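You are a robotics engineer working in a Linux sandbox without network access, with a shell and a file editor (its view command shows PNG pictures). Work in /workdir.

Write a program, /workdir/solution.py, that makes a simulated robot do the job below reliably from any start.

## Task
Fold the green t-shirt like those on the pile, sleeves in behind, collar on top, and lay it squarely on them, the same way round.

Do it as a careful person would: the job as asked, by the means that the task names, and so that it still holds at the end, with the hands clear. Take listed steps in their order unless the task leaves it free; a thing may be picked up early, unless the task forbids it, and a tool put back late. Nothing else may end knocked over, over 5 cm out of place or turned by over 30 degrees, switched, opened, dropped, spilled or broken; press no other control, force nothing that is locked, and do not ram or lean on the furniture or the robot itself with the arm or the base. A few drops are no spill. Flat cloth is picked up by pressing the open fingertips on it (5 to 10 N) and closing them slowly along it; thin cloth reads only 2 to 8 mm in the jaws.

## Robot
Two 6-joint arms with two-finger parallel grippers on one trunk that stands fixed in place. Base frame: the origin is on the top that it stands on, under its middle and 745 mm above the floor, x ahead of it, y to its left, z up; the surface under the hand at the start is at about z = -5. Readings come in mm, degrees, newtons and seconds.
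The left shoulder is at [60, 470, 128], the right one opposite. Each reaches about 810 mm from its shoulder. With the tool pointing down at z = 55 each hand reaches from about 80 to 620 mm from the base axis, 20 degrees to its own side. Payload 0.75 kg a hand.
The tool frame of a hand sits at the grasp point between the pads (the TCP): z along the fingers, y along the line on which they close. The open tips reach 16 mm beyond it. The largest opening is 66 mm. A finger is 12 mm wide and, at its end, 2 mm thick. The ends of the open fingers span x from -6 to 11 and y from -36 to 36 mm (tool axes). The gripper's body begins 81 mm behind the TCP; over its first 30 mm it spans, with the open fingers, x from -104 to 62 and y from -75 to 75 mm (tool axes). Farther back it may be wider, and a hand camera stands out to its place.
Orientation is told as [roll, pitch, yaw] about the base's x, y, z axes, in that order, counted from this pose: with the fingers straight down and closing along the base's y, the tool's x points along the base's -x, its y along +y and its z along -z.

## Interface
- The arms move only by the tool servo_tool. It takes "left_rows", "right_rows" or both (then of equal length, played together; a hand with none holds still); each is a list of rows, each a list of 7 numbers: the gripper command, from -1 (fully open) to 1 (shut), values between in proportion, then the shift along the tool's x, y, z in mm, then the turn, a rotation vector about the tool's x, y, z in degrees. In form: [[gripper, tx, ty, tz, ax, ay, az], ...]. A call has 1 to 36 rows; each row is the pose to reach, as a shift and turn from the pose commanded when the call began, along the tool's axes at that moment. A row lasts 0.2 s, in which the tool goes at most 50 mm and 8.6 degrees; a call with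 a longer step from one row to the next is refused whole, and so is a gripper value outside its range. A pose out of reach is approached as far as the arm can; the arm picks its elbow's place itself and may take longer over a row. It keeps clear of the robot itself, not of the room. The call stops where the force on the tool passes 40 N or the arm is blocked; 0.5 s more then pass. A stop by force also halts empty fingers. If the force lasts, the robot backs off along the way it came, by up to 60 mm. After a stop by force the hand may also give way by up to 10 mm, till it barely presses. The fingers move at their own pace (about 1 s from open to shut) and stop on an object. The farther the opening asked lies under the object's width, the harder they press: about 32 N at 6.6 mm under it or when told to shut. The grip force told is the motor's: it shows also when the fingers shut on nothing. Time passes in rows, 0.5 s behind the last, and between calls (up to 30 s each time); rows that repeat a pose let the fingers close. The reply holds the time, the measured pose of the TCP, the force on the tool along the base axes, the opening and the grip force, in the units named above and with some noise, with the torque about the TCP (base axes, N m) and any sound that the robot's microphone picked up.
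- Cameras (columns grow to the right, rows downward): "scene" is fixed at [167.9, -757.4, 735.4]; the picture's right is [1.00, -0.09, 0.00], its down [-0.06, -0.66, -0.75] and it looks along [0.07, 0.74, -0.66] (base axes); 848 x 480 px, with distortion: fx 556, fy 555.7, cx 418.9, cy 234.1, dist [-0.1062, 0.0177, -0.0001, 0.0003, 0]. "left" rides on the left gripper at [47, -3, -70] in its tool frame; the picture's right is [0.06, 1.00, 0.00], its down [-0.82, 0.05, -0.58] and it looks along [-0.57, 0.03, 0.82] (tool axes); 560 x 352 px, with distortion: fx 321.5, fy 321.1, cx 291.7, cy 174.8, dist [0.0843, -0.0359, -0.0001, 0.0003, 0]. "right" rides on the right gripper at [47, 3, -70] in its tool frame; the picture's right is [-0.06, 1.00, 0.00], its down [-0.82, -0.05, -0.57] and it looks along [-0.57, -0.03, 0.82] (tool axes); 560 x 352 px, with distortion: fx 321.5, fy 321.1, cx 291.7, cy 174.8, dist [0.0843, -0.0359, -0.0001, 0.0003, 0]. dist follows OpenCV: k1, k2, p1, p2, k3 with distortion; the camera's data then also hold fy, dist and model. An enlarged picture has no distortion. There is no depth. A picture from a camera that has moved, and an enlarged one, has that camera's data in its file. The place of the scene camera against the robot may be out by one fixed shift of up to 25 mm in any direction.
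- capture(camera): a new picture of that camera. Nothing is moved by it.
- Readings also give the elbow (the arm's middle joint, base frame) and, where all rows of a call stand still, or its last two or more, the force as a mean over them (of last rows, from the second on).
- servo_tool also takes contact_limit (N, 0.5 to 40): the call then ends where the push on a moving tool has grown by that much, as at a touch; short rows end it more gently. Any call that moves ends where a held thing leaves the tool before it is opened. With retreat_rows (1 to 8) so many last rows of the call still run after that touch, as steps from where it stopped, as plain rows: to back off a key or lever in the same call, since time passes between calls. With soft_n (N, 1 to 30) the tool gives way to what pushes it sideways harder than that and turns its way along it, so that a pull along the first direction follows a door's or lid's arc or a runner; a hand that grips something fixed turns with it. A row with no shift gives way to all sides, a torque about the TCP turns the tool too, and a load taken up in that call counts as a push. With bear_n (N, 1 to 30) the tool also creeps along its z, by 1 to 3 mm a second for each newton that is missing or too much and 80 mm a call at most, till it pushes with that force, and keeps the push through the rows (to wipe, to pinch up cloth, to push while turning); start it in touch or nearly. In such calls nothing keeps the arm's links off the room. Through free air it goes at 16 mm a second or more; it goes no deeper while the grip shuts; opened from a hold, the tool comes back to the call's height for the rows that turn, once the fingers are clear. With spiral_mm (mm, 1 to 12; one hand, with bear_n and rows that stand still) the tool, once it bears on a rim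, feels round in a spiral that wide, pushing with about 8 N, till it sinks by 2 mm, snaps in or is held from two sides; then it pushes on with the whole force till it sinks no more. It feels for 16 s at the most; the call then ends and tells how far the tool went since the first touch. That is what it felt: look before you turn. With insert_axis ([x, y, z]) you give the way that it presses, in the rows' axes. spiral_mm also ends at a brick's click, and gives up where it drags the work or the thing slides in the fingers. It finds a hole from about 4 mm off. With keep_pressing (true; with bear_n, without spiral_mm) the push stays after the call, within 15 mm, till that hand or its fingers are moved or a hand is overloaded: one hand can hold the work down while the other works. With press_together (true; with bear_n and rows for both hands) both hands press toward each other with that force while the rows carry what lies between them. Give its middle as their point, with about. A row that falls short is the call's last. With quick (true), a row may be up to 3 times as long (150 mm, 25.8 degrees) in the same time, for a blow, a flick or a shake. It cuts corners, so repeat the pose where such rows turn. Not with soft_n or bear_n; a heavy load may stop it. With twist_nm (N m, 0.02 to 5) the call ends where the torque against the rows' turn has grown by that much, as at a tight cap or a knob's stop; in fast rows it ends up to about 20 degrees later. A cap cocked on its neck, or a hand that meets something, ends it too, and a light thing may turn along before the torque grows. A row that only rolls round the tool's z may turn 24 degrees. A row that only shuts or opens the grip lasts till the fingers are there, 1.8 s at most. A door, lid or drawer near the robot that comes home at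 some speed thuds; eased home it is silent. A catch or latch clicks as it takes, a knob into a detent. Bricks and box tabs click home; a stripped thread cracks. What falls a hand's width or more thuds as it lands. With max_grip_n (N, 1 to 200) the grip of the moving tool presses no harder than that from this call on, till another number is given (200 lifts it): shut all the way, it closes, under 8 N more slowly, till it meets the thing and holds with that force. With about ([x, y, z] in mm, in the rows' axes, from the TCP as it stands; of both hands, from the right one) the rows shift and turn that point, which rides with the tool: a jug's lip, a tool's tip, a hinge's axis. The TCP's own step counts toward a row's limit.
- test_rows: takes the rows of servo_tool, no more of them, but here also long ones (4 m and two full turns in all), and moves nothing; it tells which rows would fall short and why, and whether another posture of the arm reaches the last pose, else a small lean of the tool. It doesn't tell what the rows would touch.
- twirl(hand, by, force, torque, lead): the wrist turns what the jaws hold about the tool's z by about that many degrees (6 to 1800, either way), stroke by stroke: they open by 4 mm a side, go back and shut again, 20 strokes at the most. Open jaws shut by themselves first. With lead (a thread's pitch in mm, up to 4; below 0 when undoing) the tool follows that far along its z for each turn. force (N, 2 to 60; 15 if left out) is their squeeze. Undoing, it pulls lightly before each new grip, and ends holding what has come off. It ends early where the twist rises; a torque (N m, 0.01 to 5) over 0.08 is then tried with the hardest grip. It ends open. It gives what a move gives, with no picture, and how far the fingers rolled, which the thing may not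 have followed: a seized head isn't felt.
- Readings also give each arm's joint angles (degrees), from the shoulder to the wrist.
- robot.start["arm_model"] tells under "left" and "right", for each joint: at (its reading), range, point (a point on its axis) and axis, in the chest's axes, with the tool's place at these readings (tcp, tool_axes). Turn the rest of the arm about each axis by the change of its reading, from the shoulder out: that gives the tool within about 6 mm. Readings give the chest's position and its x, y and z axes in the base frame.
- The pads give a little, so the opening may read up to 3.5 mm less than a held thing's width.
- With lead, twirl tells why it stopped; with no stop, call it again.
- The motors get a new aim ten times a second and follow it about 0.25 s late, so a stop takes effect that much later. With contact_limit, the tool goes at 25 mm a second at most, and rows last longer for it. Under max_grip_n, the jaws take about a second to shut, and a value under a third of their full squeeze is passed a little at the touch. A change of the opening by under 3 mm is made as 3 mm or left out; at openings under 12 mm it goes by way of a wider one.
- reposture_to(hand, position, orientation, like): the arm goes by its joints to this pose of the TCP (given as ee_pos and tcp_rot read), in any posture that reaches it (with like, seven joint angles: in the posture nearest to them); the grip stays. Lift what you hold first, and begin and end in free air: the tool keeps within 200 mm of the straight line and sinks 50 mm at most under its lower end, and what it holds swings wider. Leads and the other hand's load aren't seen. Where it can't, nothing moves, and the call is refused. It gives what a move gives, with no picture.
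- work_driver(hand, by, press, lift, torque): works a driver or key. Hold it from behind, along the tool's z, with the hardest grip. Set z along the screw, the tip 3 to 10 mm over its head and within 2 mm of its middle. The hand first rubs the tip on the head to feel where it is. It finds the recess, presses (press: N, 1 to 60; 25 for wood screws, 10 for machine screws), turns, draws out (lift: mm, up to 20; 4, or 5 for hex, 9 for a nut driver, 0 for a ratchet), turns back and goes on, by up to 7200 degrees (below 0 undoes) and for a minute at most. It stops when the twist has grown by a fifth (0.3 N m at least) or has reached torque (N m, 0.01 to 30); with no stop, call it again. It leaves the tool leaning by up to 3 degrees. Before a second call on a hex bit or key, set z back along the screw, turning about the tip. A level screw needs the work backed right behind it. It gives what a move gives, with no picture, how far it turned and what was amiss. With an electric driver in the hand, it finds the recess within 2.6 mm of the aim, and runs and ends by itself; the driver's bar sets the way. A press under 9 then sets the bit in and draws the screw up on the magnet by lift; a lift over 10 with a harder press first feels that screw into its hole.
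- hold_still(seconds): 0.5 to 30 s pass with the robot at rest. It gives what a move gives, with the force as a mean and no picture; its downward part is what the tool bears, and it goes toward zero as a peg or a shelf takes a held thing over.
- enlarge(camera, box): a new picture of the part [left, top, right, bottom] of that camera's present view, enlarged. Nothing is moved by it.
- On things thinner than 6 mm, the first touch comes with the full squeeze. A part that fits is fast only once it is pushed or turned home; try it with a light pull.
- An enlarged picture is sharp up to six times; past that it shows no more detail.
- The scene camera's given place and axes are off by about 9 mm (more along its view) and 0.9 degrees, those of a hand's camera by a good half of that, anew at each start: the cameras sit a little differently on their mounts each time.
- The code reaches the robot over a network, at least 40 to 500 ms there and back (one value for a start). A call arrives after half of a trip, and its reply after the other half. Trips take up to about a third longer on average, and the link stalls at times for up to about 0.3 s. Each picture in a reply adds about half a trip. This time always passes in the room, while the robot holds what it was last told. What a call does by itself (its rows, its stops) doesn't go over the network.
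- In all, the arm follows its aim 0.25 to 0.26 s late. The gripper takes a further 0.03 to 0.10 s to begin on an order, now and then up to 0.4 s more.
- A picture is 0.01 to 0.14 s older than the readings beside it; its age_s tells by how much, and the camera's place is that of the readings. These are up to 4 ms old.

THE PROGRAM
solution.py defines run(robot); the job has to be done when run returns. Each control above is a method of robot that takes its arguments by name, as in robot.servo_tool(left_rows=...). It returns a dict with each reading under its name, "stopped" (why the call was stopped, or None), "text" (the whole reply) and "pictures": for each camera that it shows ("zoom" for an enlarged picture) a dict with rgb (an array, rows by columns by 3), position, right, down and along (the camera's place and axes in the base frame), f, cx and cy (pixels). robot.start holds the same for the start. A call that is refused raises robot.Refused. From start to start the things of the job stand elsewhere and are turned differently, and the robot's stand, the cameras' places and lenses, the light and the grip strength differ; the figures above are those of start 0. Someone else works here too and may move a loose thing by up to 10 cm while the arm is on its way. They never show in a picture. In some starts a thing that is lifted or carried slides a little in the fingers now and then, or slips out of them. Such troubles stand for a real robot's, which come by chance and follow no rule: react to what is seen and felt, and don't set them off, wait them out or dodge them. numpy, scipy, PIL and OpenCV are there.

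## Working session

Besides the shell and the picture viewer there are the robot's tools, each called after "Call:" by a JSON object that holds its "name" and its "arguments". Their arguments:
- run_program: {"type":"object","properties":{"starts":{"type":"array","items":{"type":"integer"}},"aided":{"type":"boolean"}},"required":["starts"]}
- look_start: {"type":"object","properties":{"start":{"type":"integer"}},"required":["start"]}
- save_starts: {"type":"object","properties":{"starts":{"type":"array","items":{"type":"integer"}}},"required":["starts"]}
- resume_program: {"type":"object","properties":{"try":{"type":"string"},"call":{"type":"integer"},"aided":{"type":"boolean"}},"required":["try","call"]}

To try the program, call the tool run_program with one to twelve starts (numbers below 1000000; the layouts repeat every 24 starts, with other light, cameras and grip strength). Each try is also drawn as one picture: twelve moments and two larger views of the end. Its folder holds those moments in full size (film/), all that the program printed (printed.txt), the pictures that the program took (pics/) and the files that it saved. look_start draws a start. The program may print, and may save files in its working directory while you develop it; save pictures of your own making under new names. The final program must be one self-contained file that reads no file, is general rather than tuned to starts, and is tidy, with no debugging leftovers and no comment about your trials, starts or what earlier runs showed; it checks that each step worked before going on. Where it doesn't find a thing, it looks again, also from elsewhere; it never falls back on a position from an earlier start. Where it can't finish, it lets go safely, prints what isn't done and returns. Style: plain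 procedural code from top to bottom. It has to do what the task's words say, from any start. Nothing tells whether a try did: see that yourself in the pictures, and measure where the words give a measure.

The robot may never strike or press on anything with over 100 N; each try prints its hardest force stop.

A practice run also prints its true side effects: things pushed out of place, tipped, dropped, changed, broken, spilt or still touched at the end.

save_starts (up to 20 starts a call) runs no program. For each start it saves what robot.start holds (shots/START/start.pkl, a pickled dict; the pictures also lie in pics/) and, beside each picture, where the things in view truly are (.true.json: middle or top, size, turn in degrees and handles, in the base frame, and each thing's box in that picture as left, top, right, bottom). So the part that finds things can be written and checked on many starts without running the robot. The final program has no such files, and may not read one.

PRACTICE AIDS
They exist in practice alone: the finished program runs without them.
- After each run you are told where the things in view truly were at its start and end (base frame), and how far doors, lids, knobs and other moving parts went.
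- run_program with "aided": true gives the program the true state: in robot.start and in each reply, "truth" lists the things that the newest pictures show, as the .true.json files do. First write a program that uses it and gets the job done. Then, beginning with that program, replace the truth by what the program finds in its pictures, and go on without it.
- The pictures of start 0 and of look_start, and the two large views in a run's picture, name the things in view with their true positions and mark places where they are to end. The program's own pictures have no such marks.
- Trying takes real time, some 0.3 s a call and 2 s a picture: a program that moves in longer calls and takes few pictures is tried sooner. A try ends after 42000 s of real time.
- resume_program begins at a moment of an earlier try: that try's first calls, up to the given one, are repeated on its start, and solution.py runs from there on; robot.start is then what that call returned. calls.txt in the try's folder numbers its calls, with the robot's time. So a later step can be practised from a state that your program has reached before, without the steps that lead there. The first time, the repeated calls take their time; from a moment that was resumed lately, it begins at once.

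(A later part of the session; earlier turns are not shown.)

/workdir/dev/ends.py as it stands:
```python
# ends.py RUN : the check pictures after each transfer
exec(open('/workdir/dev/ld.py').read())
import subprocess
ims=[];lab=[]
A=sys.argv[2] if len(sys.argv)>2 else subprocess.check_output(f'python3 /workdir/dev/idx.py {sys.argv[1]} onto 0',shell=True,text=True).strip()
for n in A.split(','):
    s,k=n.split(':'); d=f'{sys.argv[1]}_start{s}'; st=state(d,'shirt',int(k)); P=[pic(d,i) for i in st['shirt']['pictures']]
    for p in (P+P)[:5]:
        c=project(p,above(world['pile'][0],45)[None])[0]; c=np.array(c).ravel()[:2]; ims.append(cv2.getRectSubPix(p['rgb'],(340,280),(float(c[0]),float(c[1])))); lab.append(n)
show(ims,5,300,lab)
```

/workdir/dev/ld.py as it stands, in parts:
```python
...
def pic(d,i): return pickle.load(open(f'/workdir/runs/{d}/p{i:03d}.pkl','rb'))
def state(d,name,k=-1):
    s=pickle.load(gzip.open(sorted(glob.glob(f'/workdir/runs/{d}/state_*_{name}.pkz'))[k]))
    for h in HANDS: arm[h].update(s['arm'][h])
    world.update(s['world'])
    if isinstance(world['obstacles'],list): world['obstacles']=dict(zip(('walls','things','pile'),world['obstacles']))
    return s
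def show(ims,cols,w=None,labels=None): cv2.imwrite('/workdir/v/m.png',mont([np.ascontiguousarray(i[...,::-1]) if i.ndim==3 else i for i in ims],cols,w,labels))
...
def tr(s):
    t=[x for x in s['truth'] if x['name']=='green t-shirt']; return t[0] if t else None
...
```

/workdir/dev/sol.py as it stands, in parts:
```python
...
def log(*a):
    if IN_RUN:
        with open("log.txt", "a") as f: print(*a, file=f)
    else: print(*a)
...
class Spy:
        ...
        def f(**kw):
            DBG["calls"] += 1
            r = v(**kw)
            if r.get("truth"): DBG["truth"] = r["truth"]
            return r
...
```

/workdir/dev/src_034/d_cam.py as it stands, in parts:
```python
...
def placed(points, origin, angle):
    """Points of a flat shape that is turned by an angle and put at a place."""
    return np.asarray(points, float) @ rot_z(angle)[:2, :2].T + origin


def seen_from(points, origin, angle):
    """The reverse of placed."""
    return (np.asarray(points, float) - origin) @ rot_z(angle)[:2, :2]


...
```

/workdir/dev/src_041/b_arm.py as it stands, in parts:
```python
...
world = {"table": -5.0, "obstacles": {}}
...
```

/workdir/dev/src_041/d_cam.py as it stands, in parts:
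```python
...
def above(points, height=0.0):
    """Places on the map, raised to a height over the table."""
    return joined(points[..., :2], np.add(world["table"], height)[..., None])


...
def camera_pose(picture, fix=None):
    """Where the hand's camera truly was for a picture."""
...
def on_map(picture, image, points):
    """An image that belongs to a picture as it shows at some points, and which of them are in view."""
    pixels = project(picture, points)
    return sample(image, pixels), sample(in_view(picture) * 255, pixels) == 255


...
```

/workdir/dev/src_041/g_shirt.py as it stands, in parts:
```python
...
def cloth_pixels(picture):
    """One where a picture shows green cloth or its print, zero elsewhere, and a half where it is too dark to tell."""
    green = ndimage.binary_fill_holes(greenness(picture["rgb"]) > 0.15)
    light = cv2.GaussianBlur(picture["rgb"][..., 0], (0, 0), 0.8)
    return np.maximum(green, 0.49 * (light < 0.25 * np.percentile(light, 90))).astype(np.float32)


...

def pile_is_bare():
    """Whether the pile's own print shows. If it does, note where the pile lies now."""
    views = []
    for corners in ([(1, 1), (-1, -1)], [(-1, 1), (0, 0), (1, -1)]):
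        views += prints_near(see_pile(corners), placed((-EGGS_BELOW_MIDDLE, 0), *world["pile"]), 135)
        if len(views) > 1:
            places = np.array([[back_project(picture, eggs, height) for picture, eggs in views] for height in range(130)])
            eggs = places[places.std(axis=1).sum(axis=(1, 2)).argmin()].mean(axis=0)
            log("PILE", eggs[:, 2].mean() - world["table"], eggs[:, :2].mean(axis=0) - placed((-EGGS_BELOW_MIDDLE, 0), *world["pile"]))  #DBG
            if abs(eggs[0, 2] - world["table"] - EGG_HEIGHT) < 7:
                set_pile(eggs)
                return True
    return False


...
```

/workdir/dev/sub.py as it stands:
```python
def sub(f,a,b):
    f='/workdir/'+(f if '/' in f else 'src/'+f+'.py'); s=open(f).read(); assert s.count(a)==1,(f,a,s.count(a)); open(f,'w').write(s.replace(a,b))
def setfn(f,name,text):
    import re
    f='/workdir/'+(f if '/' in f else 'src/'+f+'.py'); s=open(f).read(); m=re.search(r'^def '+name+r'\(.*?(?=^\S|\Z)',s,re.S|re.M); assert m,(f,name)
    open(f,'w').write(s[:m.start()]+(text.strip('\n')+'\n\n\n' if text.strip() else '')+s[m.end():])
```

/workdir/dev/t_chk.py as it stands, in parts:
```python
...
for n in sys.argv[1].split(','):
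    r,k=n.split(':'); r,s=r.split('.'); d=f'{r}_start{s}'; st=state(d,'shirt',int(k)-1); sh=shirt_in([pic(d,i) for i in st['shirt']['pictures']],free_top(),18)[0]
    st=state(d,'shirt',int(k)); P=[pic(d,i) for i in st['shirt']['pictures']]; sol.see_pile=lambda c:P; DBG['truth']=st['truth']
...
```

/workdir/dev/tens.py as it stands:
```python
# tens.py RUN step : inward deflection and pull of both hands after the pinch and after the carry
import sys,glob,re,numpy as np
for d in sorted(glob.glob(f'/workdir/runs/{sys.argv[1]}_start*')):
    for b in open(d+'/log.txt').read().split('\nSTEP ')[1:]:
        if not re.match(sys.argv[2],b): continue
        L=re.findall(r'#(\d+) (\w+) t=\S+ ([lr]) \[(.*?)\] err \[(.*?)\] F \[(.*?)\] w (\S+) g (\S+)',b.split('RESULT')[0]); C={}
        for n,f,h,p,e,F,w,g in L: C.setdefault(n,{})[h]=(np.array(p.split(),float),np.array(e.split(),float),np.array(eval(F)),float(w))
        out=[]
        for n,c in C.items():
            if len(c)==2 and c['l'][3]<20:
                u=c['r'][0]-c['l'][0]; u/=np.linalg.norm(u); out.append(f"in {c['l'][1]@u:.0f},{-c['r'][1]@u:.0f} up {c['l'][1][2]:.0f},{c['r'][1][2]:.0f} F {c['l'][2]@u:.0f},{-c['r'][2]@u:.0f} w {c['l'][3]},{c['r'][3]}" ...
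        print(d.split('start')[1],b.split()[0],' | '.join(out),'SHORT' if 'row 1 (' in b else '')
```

View /workdir/v/m.png

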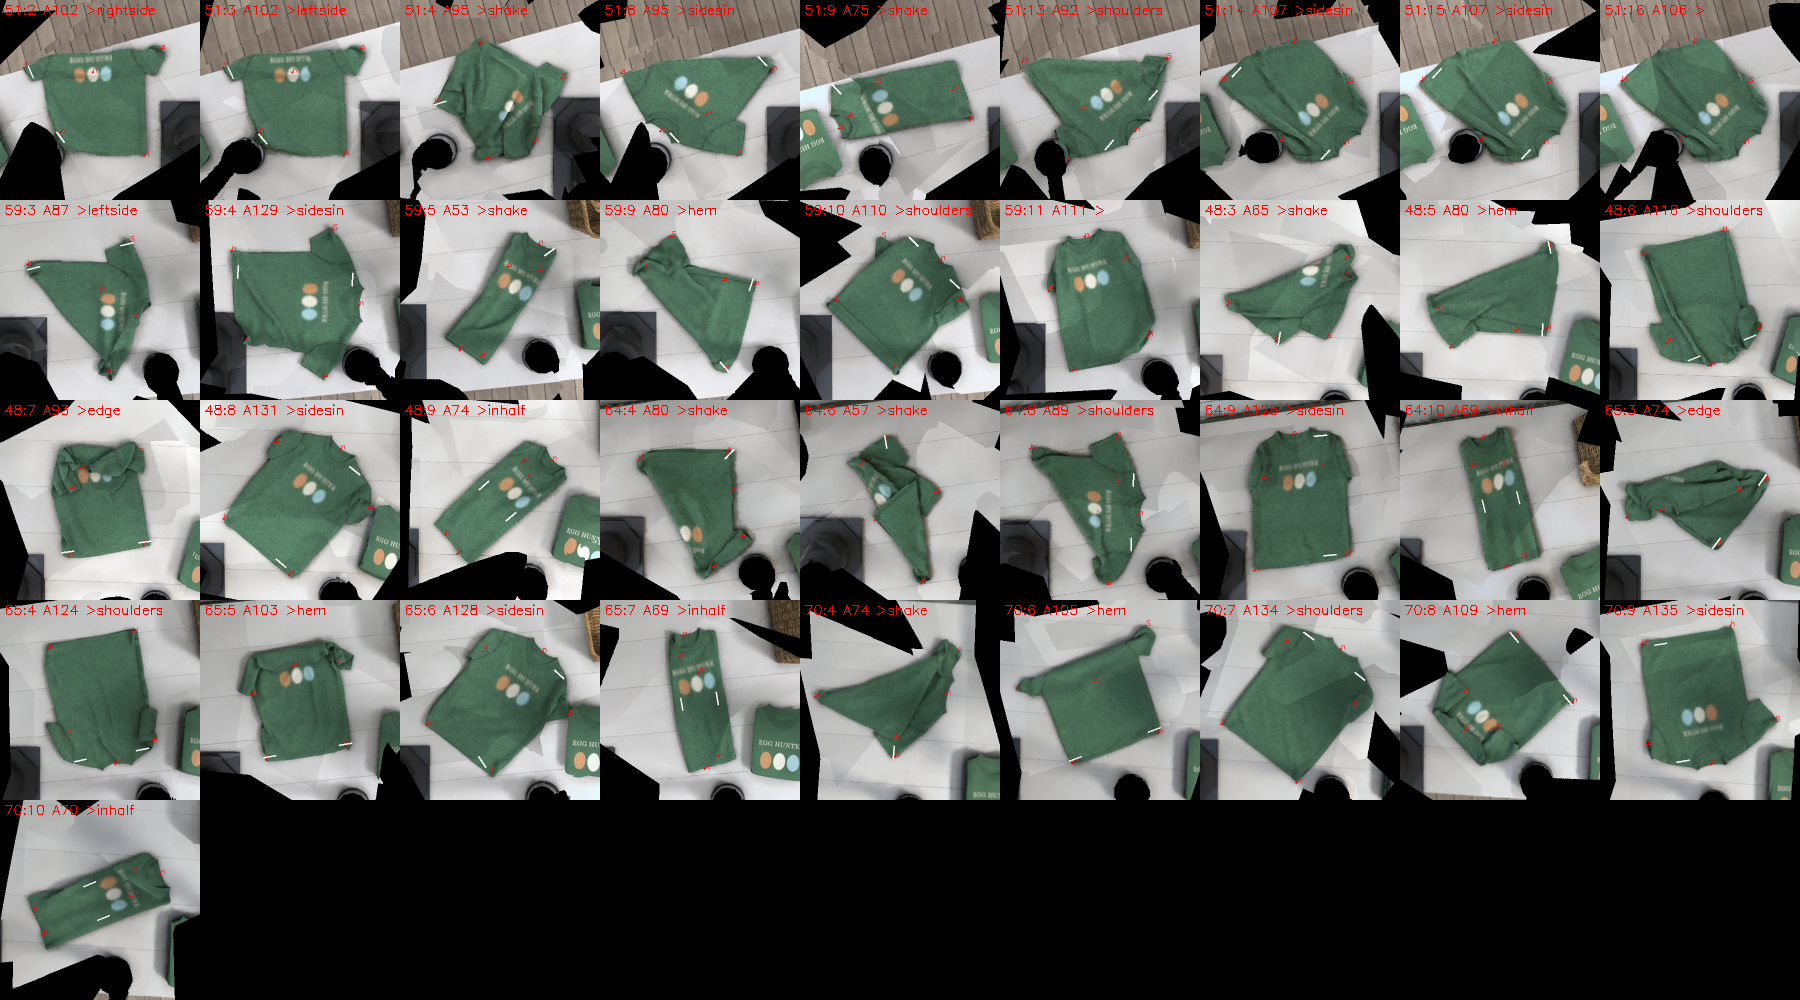

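```bash
cd /workdir; export OMP_NUM_THREADS=1; cat dev/strips.py | cut -c1-300; python3 dev/strips.py 041 | cut -c1-170; python3 dev/strips.py 037 | cut -c1-170; grep -A2 ^SIDES_WAYS dev/src_037/i_fold.py; grep ^SIDE_FOLD dev/src_037/*.py;  awk '/^STEP edge/{f=1} f&&/play/{print} /^RESULT/{f=0}' runs/041_start60/log.txt | tr -s ' ' | cut -c1-190 | tail -4; python3 - <<'E'
import cv2,glob,numpy as np
F=sorted(glob.glob('/workdir/runs/041_start60/film/*')); print([f.split('/')[-1] for f in F])
cv2.imwrite('/workdir/v/m.png',np.hstack([cv2.resize(cv2.imread(f),(560,317)) for f in F[6:9]]))
E
```

```text
# strips.py RUN : near/far edge of each strip (from the hands' end line), at hem and shoulder; then flare of half fold with its leans
exec(open('/workdir/dev/ld.py').read())
import re
sol.log=lambda *a:None
for d in sorted(glob.glob(f'runs/{sys.argv[1]}_start*')):
    B=open(d+'/log.txt').read().split('\nSTATE')
    pl=lambda b:[np.array(v.split(),float) for v in re.findall(r'\[(.*?)\]',re.findall(r'^PLAN.*',b,re.M)[0])]
    for k,b in enumerate(B[:-1]):
        if 'STEP sidesin' not in b or 'RESULT True' not in b: continue
        s0=state(d[5:],'shirt',k-1)['shirt']; s=state(d[5:],'shirt',k)['shirt']; P=pl(b)
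        o,a=P[1][:2],bearing(P[3][:2]-P[1][:2]); sg=np.sign(seen_from(s['middle'],o,a)[1]); e=[np.sort(sg*sides_at(s,o,a,x)).round().astype(int).tolist() for x in (30,200,330)]
        ln=lambda p,a:(seen_from(p[4:],0,a)*[1,sg]).round().astype(int).tolist(); a0=bearing(P[2][:2]-P[0][:2])
        out=f"{d[-2:]}:{k} flat {[round(np.ptp(sides_at(s0,*s0['eggs'],x))) for x in (-230,-90)]} edges {e} egg {round(sg*seen_from(s['eggs'][0],o,a)[1]) if s['eggs'] else 0} lean {ln(P[0],a0)}{ln(P[1],a)} {ln(P[2],a0)}{ln(P[3],a)}"
        if k+2<len(B) and 'STEP inhalf' in B[k+1]:
            p=state(d[5:],'shirt',k+1)['shirt']; Q=pl(B[k+1]); w=lambda s:np.ptp(sides_at(s,*s['eggs'],85)) if s['eggs'] else 0
            out+=f" flare {round(w(p)-w(s))} grip {[float(v) for v in dict(re.findall(r'play t=\S+ (.) .* w (\S+)',B[k+1].split('RESULT')[0])).values()]} {[ln(q,a)[1] for q in Q]}"
        print(out.replace(', ',','))
48:9 flat [294,311] edges [[-7,168],[-5,174],[-7,170]] egg 68 lean [0,0][0,0] [0,0][0,0] flare 16 grip [26.4,26.4] [30,30,-30,-30]
49:5 flat [228,312] edges [[-13,162],[14,170],[-7,170]] egg 77 lean [0,0][0,0] [0,0][0,0] flare 24 grip [26.0,26.3] [-10,-10,30,30]
51:9 flat [36,220] edges [[-16,170],[-10,171],[-11,165]] egg 62 lean [0,0][0,0] [0,0][0,0]
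56:9 flat [276,317] edges [[-2,172],[5,149],[-12,148]] egg 78 lean [0,0][5,-9] [0,0][0,0] flare 35 grip [25.8,26.4] [-30,-30,30,30]
56:14 flat [307,306] edges [[-11,143],[-15,146],[-13,135]] egg 0 lean [0,0][0,0] [0,0][0,0]
58:5 flat [312,319] edges [[-12,143],[-9,151],[-9,144]] egg 66 lean [0,0][0,0] [0,0][0,-10] flare 40 grip [26.2,26.0] [-30,-25,30,30]
59:5 flat [196,300] edges [[-6,145],[7,143],[-6,138]] egg 0 lean [0,0][0,0] [0,0][0,-20]
62:7 flat [274,305] edges [[-1,145],[9,173],[-8,155]] egg 76 lean [0,0][0,0] [0,0][0,-10] flare 6 grip [26.2,26.1] [-10,-10,30,30]
64:10 flat [309,303] edges [[-12,159],[-15,148],[-15,147]] egg 58 lean [0,0][0,0] [10,0][10,0] flare 29 grip [25.8,25.8] [30,30,-30,-30]
65:7 flat [288,313] edges [[-14,145],[-11,151],[-11,147]] egg 72 lean [-29,8][-29,8] [20,0][20,0] flare 12 grip [25.6,25.9] [30,30,-30,-30]
70:10 flat [304,311] edges [[-11,160],[-6,158],[-6,161]] egg 79 lean [0,0][0,0] [0,0][0,0] flare 30 grip [25.8,26.2] [30,30,-30,-30]
26:8 flat [296,308] edges [[-16,172],[-13,168],[-11,164]] egg 68 lean [0,0][0,0] [0,0][0,0] flare 33 grip [4.0,5.3] [20,20,-30,-30]
26:16 flat [300,317] edges [[-9,153],[-7,156],[-8,154]] egg 80 lean [-10,0][-10,0] [0,0][0,0] flare 28 grip [7.3,6.9] [-30,-30,30,30]
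27:5 flat [290,302] edges [[-10,174],[3,165],[-5,155]] egg 86 lean [0,0][0,0] [30,-1][30,-1] flare 37 grip [7.0,4.9] [-40,-40,0,5]
28:4 flat [277,301] edges [[-10,173],[1,173],[-5,166]] egg 87 lean [0,0][0,0] [0,0][0,-20] flare 37 grip [2.8,3.1] [-20,-20,30,30]
28:13 flat [309,309] edges [[-10,170],[-10,162],[-10,156]] egg 79 lean [0,0][0,0] [0,0][0,0] flare 26 grip [7.0,6.7] [30,30,-20,-20]
29:9 flat [309,303] edges [[-14,174],[-15,163],[-16,159]] egg 66 lean [0,0][0,0] [0,0][0,-10] flare 15 grip [7.1,3.8] [30,30,-30,-30]
29:16 flat [301,304] edges [[-17,139],[-9,141],[-7,126]] egg 65 lean [0,0][0,0] [39,10][39,10]
31:6 flat [296,299] edges [[-10,158],[-2,162],[-12,164]] egg 91 lean [-10,0][-10,-10] [0,0][0,0] flare 15 grip [4.2,6.7] [-30,-30,30,30]
31:18 flat [299,302] edges [[-17,160],[-11,153],[-17,144]] egg 81 lean [0,0][0,0] [10,0][15,-9] flare 36 grip [6.3,5.0] [30,30,-30,-30]
33:4 flat [305,309] edges [[-9,161],[0,168],[-7,164]] egg 78 lean [0,0][0,0] [0,0][0,-20] flare 39 grip [7.3,4.0] [-20,-20,30,30]
33:11 flat [305,299] edges [[-14,194],[-8,176],[-5,172]] egg 82 lean [0,0][0,0] [0,0][0,0]
33:16 flat [290,299] edges [[-12,169],[-19,180],[-25,182]] egg 70 lean [-10,0][-10,-10] [0,0][0,0]
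37:9 flat [293,312] edges [[-15,165],[-13,159],[-7,159]] egg 72 lean [-10,0][-10,0] [0,0][0,0] flare 26 grip [3.1,5.1] [-30,-30,20,20]
37:17 flat [305,303] edges [[-15,180],[-12,173],[-18,172]] egg 85 lean [0,0][0,0] [0,0][0,0] flare 35 grip [5.5,5.9] [20,20,-30,-30]
39:7 flat [306,304] edges [[-14,154],[-14,156],[-15,157]] egg 75 lean [0,0][-5,-9] [0,0][0,0] flare 28 grip [3.5,6.8] [30,30,-30,-30]
39:13 flat [303,303] edges [[-9,174],[-8,167],[-8,165]] egg 78 lean [0,0][-9,-5] [0,0][0,0] flare 28 grip [5.5,5.8] [30,30,-30,-30]
42:10 flat [299,308] edges [[-9,164],[-11,156],[-16,160]] egg 74 lean [0,0][0,0] [0,0][10,-18] flare 34 grip [4.5,4.5] [30,30,-30,-30]
43:6 flat [282,289] edges [[-3,161],[-2,155],[-13,162]] egg 83 lean [-39,-9][-39,-10] [0,0][0,0] flare 62 grip [6.3,3.3] [-40,-40,30,30]
43:10 flat [286,300] edges [[-9,176],[3,152],[-9,158]] egg 86 lean [0,0][0,0] [0,0][0,0] flare 49 grip [4.3,6.6] [-30,-30,30,30]
45:6 flat [301,315] edges [[-15,181],[-8,163],[-8,167]] egg 77 lean [0,0][0,0] [20,0][20,0] flare 40 grip [6.1,4.8] [20,20,-30,-30]
SIDES_WAYS = np.array([[(-37, 330), (-140, 220), (-184, 166), (-96, 100), (-32, 42), (0, 16)],
                       [(-55, 330), (-158, 220), (-188, 166), (-98, 100), (-32, 42), (0, 16)]])
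HALF_WAY = [(0, 40), (-170, 168), (-160, 168), (-80, 168), (-5, 110), (65, 28), (110, 20)]
dev/src_037/g_shirt.py:SIDE_FOLD = np.array([(16, 92), (388, 84)], float)  # the pinches for a side's fold
 #184 play t=360.1 r [ 159.3 -262.3 17. ] err [7.5 4.8 4. ] F [7.8, 5.5, 2.8] w 3.1 g 32.9 real 216
 #184 play t=360.1 l [ 401.5 -139.5 17.9] err [-42.6 -21.1 -7.3] F [-12.0, 9.3, 0.8] w 4.1 g 10.4 real 216
 #185 play t=361.7 r [ 159.3 -262.3 87. ] err [-0.9 -2.4 -3.2] F [-0.9, -1.1, -3.4] w 26.2 g 0.1 real 52
 #185 play t=361.7 l [ 400.5 -137.2 86.7] err [ -3. 1.3 -20.8] F [7.3, -13.8, -0.1] w 26.2 g 0.1 real 52
['00_0s.png', '01_25s.png', '02_47s.png', '03_87s.png', '04_111s.png', '05_142s.png', '06_186s.png', '07_233s.png', '08_291s.png', '09_401s.png', '10_499s.png', '11_586s.png']
```

View /workdir/v/m.png

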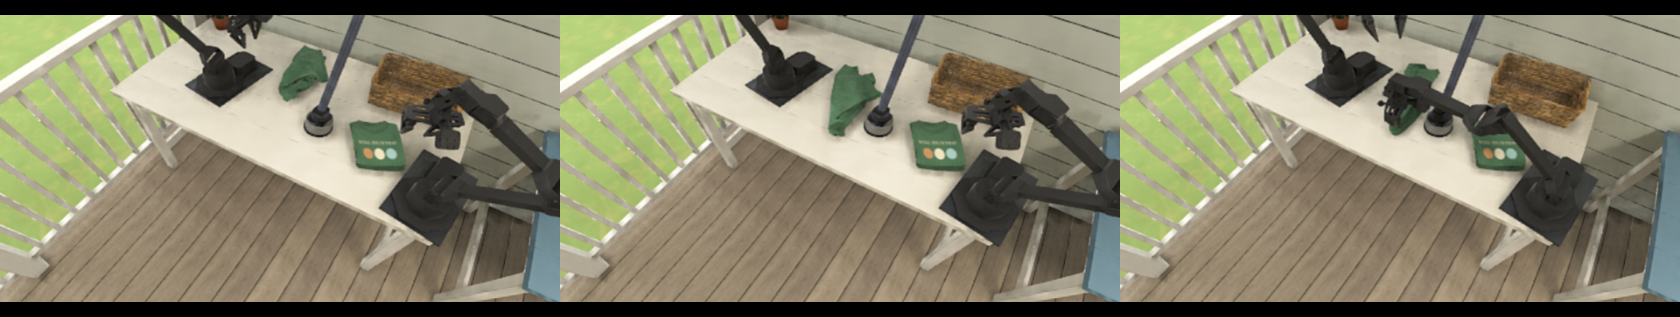

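```bash
cd /workdir; export OMP_NUM_THREADS=1
sed -n 108,160p src/d_cam.py; cat > dev/t_st.py <<'E'
exec(open('/workdir/dev/ld.py').read())
sol.log=lambda *a:None
def heights(P,o,a,H=np.arange(0,112,3.),sig=2.5):
    u=np.mgrid[150:-150:-2.,130:-130:-2.].transpose(1,2,0); G=placed(u,o,a); T=[]
    for p in P:
        g=np.log(p['rgb'].astype(np.float32).sum(2)+20); T.append(cv2.GaussianBlur(g,(0,0),1.0)-cv2.GaussianBlur(g,(0,0),3.0))
    S=[]
    for h in H:
        L,W=map(np.array,zip(*[on_map(p,t,above(G,h)) for p,t in zip(P,T)]))
        L=np.array([l/np.sqrt(cv2.GaussianBlur(l*l,(0,0),sig)+1e-6) for l in L])*W; n=W.sum(0)
        S.append(cv2.GaussianBlur((L.sum(0)**2-(L*L).sum(0))/np.maximum(n*(n-1),1),(0,0),sig))
    S=np.array(S); return H[S.argmax(0)],S.max(0),S
ims=[];lab=[]
for n in sys.argv[1].split(','):
    r,s,k=n.replace('.',':').split(':'); d=f'{r}_start{s}'; st=state(d,'shirt',int(k)); P=[pic(d,i) for i in st['shirt']['pictures']]; t0=time.time()
    h,c,S=heights(P,*world['pile']); im=cv2.applyColorMap(np.uint8(h*2.3),cv2.COLORMAP_TURBO)[...,::-1].copy(); im[c<0.15]=0
    cv2.rectangle(im,(65-47,75-57),(65+47,75+57),(255,255,255),1)
    for q in seen_from(np.array(tr(st)['corners'])[:,:2],*world['pile']): cv2.circle(im,(int(65-q[1]/2),int(75-q[0]/2)),2,(255,0,255),-1)
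    ims.append(im); lab.append(n)
print(time.time()-t0,[seen_from(camera_pose(p)[0][:2],*world['pile']).round().tolist()+[round(camera_pose(p)[0][2])] for p in P])
show(ims,7,240,lab)
E
python3 dev/t_st.py 041.48:11,041.49:7,041.58:7,041.62:9,041.64:12,041.65:9,041.70:12,$(python3 dev/idx.py 037 onto 0 | sed 's/^/037./; s/,/,037./g')
```

```text
        cv2.fillPoly(mask, [cv2.convexHull(outline.astype(np.int32))], 1)
    return cv2.dilate(mask, np.ones((15, 15)))


def in_view(picture):
    """The pixels of a picture that no part of the robot covers."""
    if "free" not in picture:
        covered = arm[picture["hand"]]["fingers"].copy()
        place, axes = camera_pose(picture)
        for ball in picture["robot"]:
            ray = unit(ball[:3] - place)
            if ray @ axes[:, 2] > 0.4:
                across = unit(np.cross(ray, axes[:, 1]))
                rim = np.array([ball[:3] + ball[3] * rot_by(ray * angle) @ across for angle in range(0, 360, 30)])
                cv2.fillPoly(covered, [project(picture, rim).astype(np.int32)], 1)
        picture["free"] = 1 - covered
    return picture["free"]


def on_map(picture, image, points):
    """An image that belongs to a picture as it shows at some points, and which of them are in view."""
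    pixels = project(picture, points)
    return sample(image, pixels), sample(in_view(picture) * 255, pixels) == 255


def viewing_posture(hand, eye, target, roll):
    """A clear posture in which the camera looks at a target from a place, or from as near it as it gets."""
    offset, mount = arm[hand]["mount"]
    home = SHOULDER[hand] + np.r_[unit((target - SHOULDER[hand])[:2]) * 300, 250]
    for share in np.linspace(0, 0.8, 9):
        place = eye + (home - eye) * share
        along = unit(target - place)
        right = unit(np.cross(rot_z(np.arange(0, 360, 15))[..., 0], along))
        axes = joined(right[..., None], np.cross(along, right)[..., None], along[:, None]) @ mount.T
        q = solve(hand, place - axes @ offset, axes)
        q = q[(q[:, 4] > 25) & (np.abs(q[:, 3]) < 100) & (clearance(hand, q) > 30)]
        if len(q):
            return q[np.abs(q[:, 5] - roll).argmin()]
    return None


def look_from(hand, eye, target, roll):
    """A list with the picture from that place, or an empty one if the hand cannot get there."""
    q = viewing_posture(hand, eye, target, roll)
    return [take_picture(hand)] if q is not None and go_to(hand, q, rest=4) else []


def greenness(rgb):
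    soft = cv2.GaussianBlur(rgb.astype(np.float32), (0, 0), 0.8) + 8
    return np.log(soft[..., 1] / np.maximum(soft[..., 0], soft[..., 2]))


def find_eggs(picture):
0.36058521270751953 [[90.0, 84.0, 392], [-99.0, 85.0, 388], [-62.0, 5.0, 391], [-101.0, -76.0, 393], [94.0, -74.0, 394]]
```

View /workdir/v/m.png

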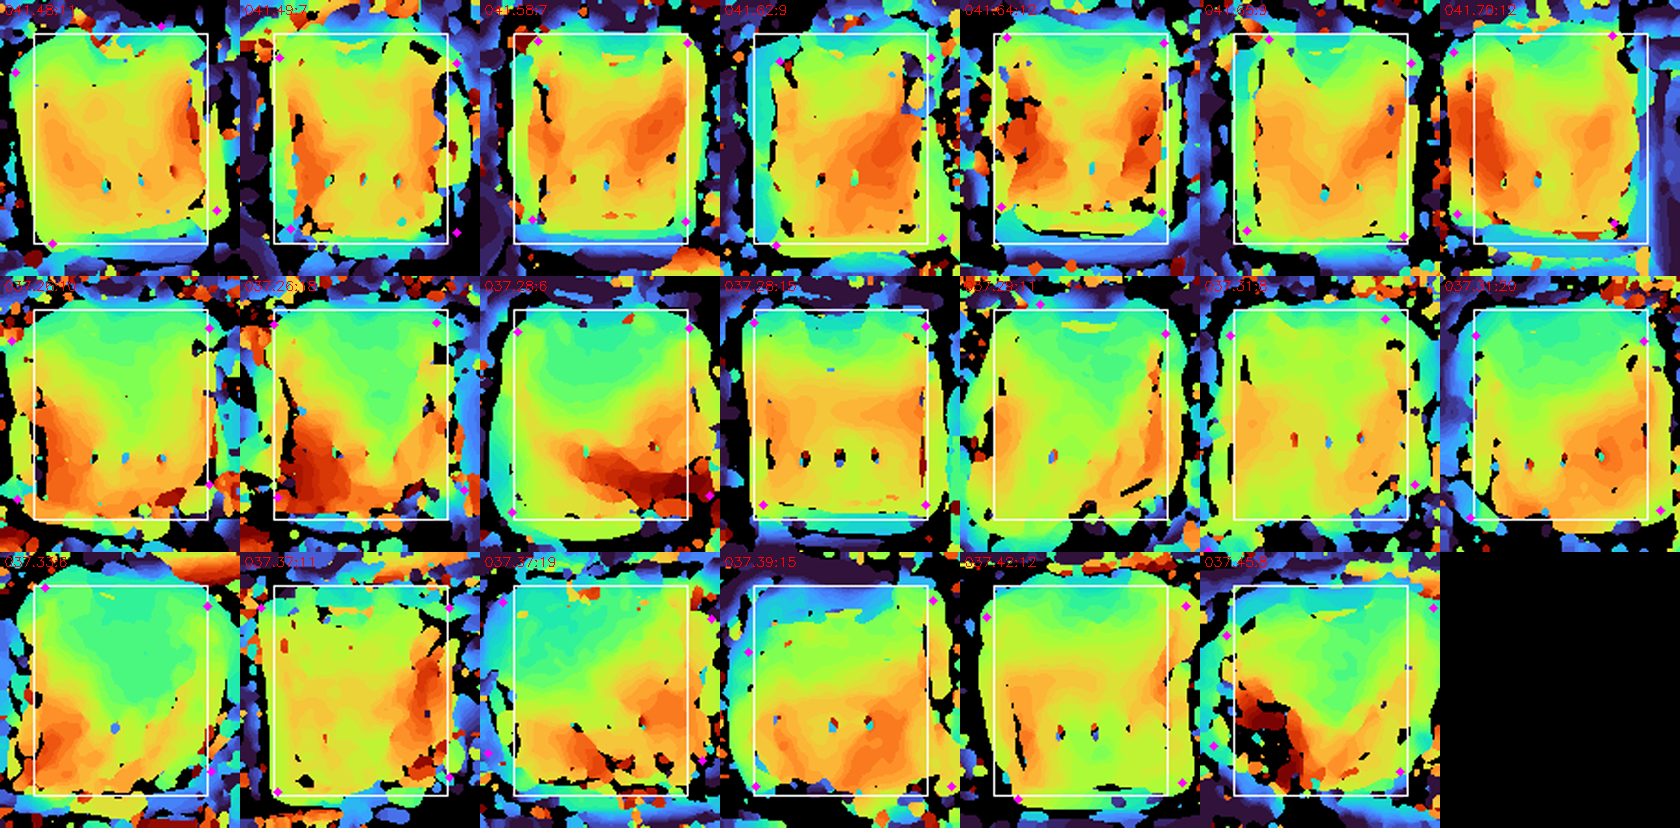

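```bash
cd /workdir; export OMP_NUM_THREADS=1; sed -n 1,8p src/e_survey.py; sed -n 81,98p src/e_survey.py; sed -n 1,35p src/d_cam.py | grep -v '^$'; sed -n 72,74p src/d_cam.py; cat > /tmp/ed.py <<'E'
exec(open('/workdir/dev/sub.py').read())
sub('g_shirt','''def pile_is_bare():''','''def relief(pictures, points):
    """How high the cloth lies over a grid of points, or zero: the level at which its grain matches best between pictures."""
    def soft(image, radius):
        return cv2.GaussianBlur(image, (0, 0), radius)

    lights = [np.log(picture["rgb"].sum(axis=2, dtype=np.float32) + 20) for picture in pictures]
    images = [np.dstack([soft(light, 1) - soft(light, 3), cloth_pixels(picture)]) for light, picture in zip(lights, pictures)]
    levels, matches = np.arange(0, 130, 3), [np.full(points.shape[:2], -2.0)]
    for level in levels[1:]:
        views, shown = map(np.array, zip(*[on_map(*view, above(points, level)) for view in zip(pictures, images)]))
        grain = shown * np.array([view / np.sqrt(soft(view ** 2, 2) + 1e-6) for view in views[..., 0]])
        count = shown.sum(axis=0)
        match = soft((grain.sum(axis=0) ** 2 - (grain ** 2).sum(axis=0)) / np.maximum(count ** 2 - count, 6), 2)
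        matches.append(np.where((views[..., 1] > 0.5 * shown - ~shown).all(axis=0) & (count > 2), match, -3))
    return ndimage.median_filter(levels[np.argmax(matches, axis=0)], 5)


def pile_is_bare():''')
E
python3 /tmp/ed.py; dev/build.sh dev/e11.py; cat > dev/t_st.py <<'E'
exec(open('/workdir/dev/ld.py').read())
sol.log=lambda *a:None
ims=[];lab=[]
for n in sys.argv[1].split(','):
    r,s,k=n.replace('.',':').split(':'); d=f'{r}_start{s}'; st=state(d,'shirt',int(k)); P=[pic(d,i) for i in st['shirt']['pictures']]; sh=st['shirt']
    onp='eggs' not in sh; fr=world['pile'] if onp else (sh['middle'],sh['eggs'][1])
    u=np.mgrid[150:-150:-2.,130:-130:-2.].transpose(1,2,0); h=relief(P,placed(u,*fr))
    im=cv2.applyColorMap(np.uint8(np.minimum((h+41*(not onp))*2.3,255)),cv2.COLORMAP_TURBO)[...,::-1].copy(); im[h==0]=0
    cv2.rectangle(im,(65-47,75-57),(65+47,75+57),(255,255,255),1)
    for q in seen_from(np.array(tr(st)['corners'])[:,:2],*fr) if st['truth'] else (): cv2.circle(im,(int(65-q[1]/2),int(75-q[0]/2)),2,(255,0,255),-1)
    ims.append(im); lab.append(n)
show(ims,int(sys.argv[2]),int(sys.argv[3]),lab)
E
python3 dev/t_st.py 041.48:11,041.49:7,041.58:7,041.62:9,041.64:12,041.65:9,041.70:12,037.28:15,037.42:12,041.48:10,041.49:6,041.58:6,041.62:8,041.64:11,041.65:8,041.70:11,037.28:6,037.31:8 9 190
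```

```text
# ---------------------------------------------------------------- survey and calibration

EGG_HEIGHT = 35.5  # of the print on the pile, over the table
EGGS_BELOW_MIDDLE = 63.0
PILE_SIZE = np.array([229.0, 189.0])
PILE_HEIGHT = 38.0


def set_pile(eggs):
    """Note where the pile lies, from the eggs of its print. Its angle is the way that the collar points."""
    angle = bearing(eggs[2] - eggs[0]) + 90
    world["pile"] = eggs[:, :2].mean(axis=0) + EGGS_BELOW_MIDDLE * heading(angle), angle
    world["obstacles"]["pile"] = distance_to(pile_cells(0)), PILE_HEIGHT + 10


def over_pile(points, margin=0):
    return np.all(np.abs(seen_from(points, *world["pile"])) < PILE_SIZE / 2 + margin, axis=-1)


def pile_cells(margin):
    return over_pile(GRID, margin)


def free_top():
    return world["top"] & ~pile_cells(8)

# ---------------------------------------------------------------- cameras
CELL, EXTENT = 2.0, 900.0
AXIS = np.arange(-EXTENT, EXTENT, CELL, dtype=np.float32)
GRID = np.stack(np.meshgrid(AXIS, AXIS, indexing="ij"), axis=-1)
def at(grid, points):
    """The values of a map of the table at some places."""
    index = np.clip(np.rint((np.asarray(points)[..., :2] + EXTENT) / CELL).astype(int), 0, len(AXIS) - 1)
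    return grid[index[..., 0], index[..., 1]]
def distance_to(mask):
    return np.minimum(cv2.distanceTransform((~mask).astype(np.uint8), cv2.DIST_L2, 5), EXTENT) * CELL
def depth_in(mask):
    """How far each cell lies inside a mask; below zero outside it."""
    return distance_to(~mask) - distance_to(mask)
def without_specks(mask, radius):
    return distance_to(distance_to(~mask) > radius) <= radius
def largest_part(mask):
    labels, count = ndimage.label(mask)
    return labels == np.bincount(labels.ravel())[1:].argmax() + 1 if count else mask
def above(points, height=0.0):
    """Places on the map, raised to a height over the table."""
    return joined(points[..., :2], np.add(world["table"], height)[..., None])
def sample(image, pixels):
    return cv2.remap(image, pixels.astype(np.float32), None, cv2.INTER_LINEAR)

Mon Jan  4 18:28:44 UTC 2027
```

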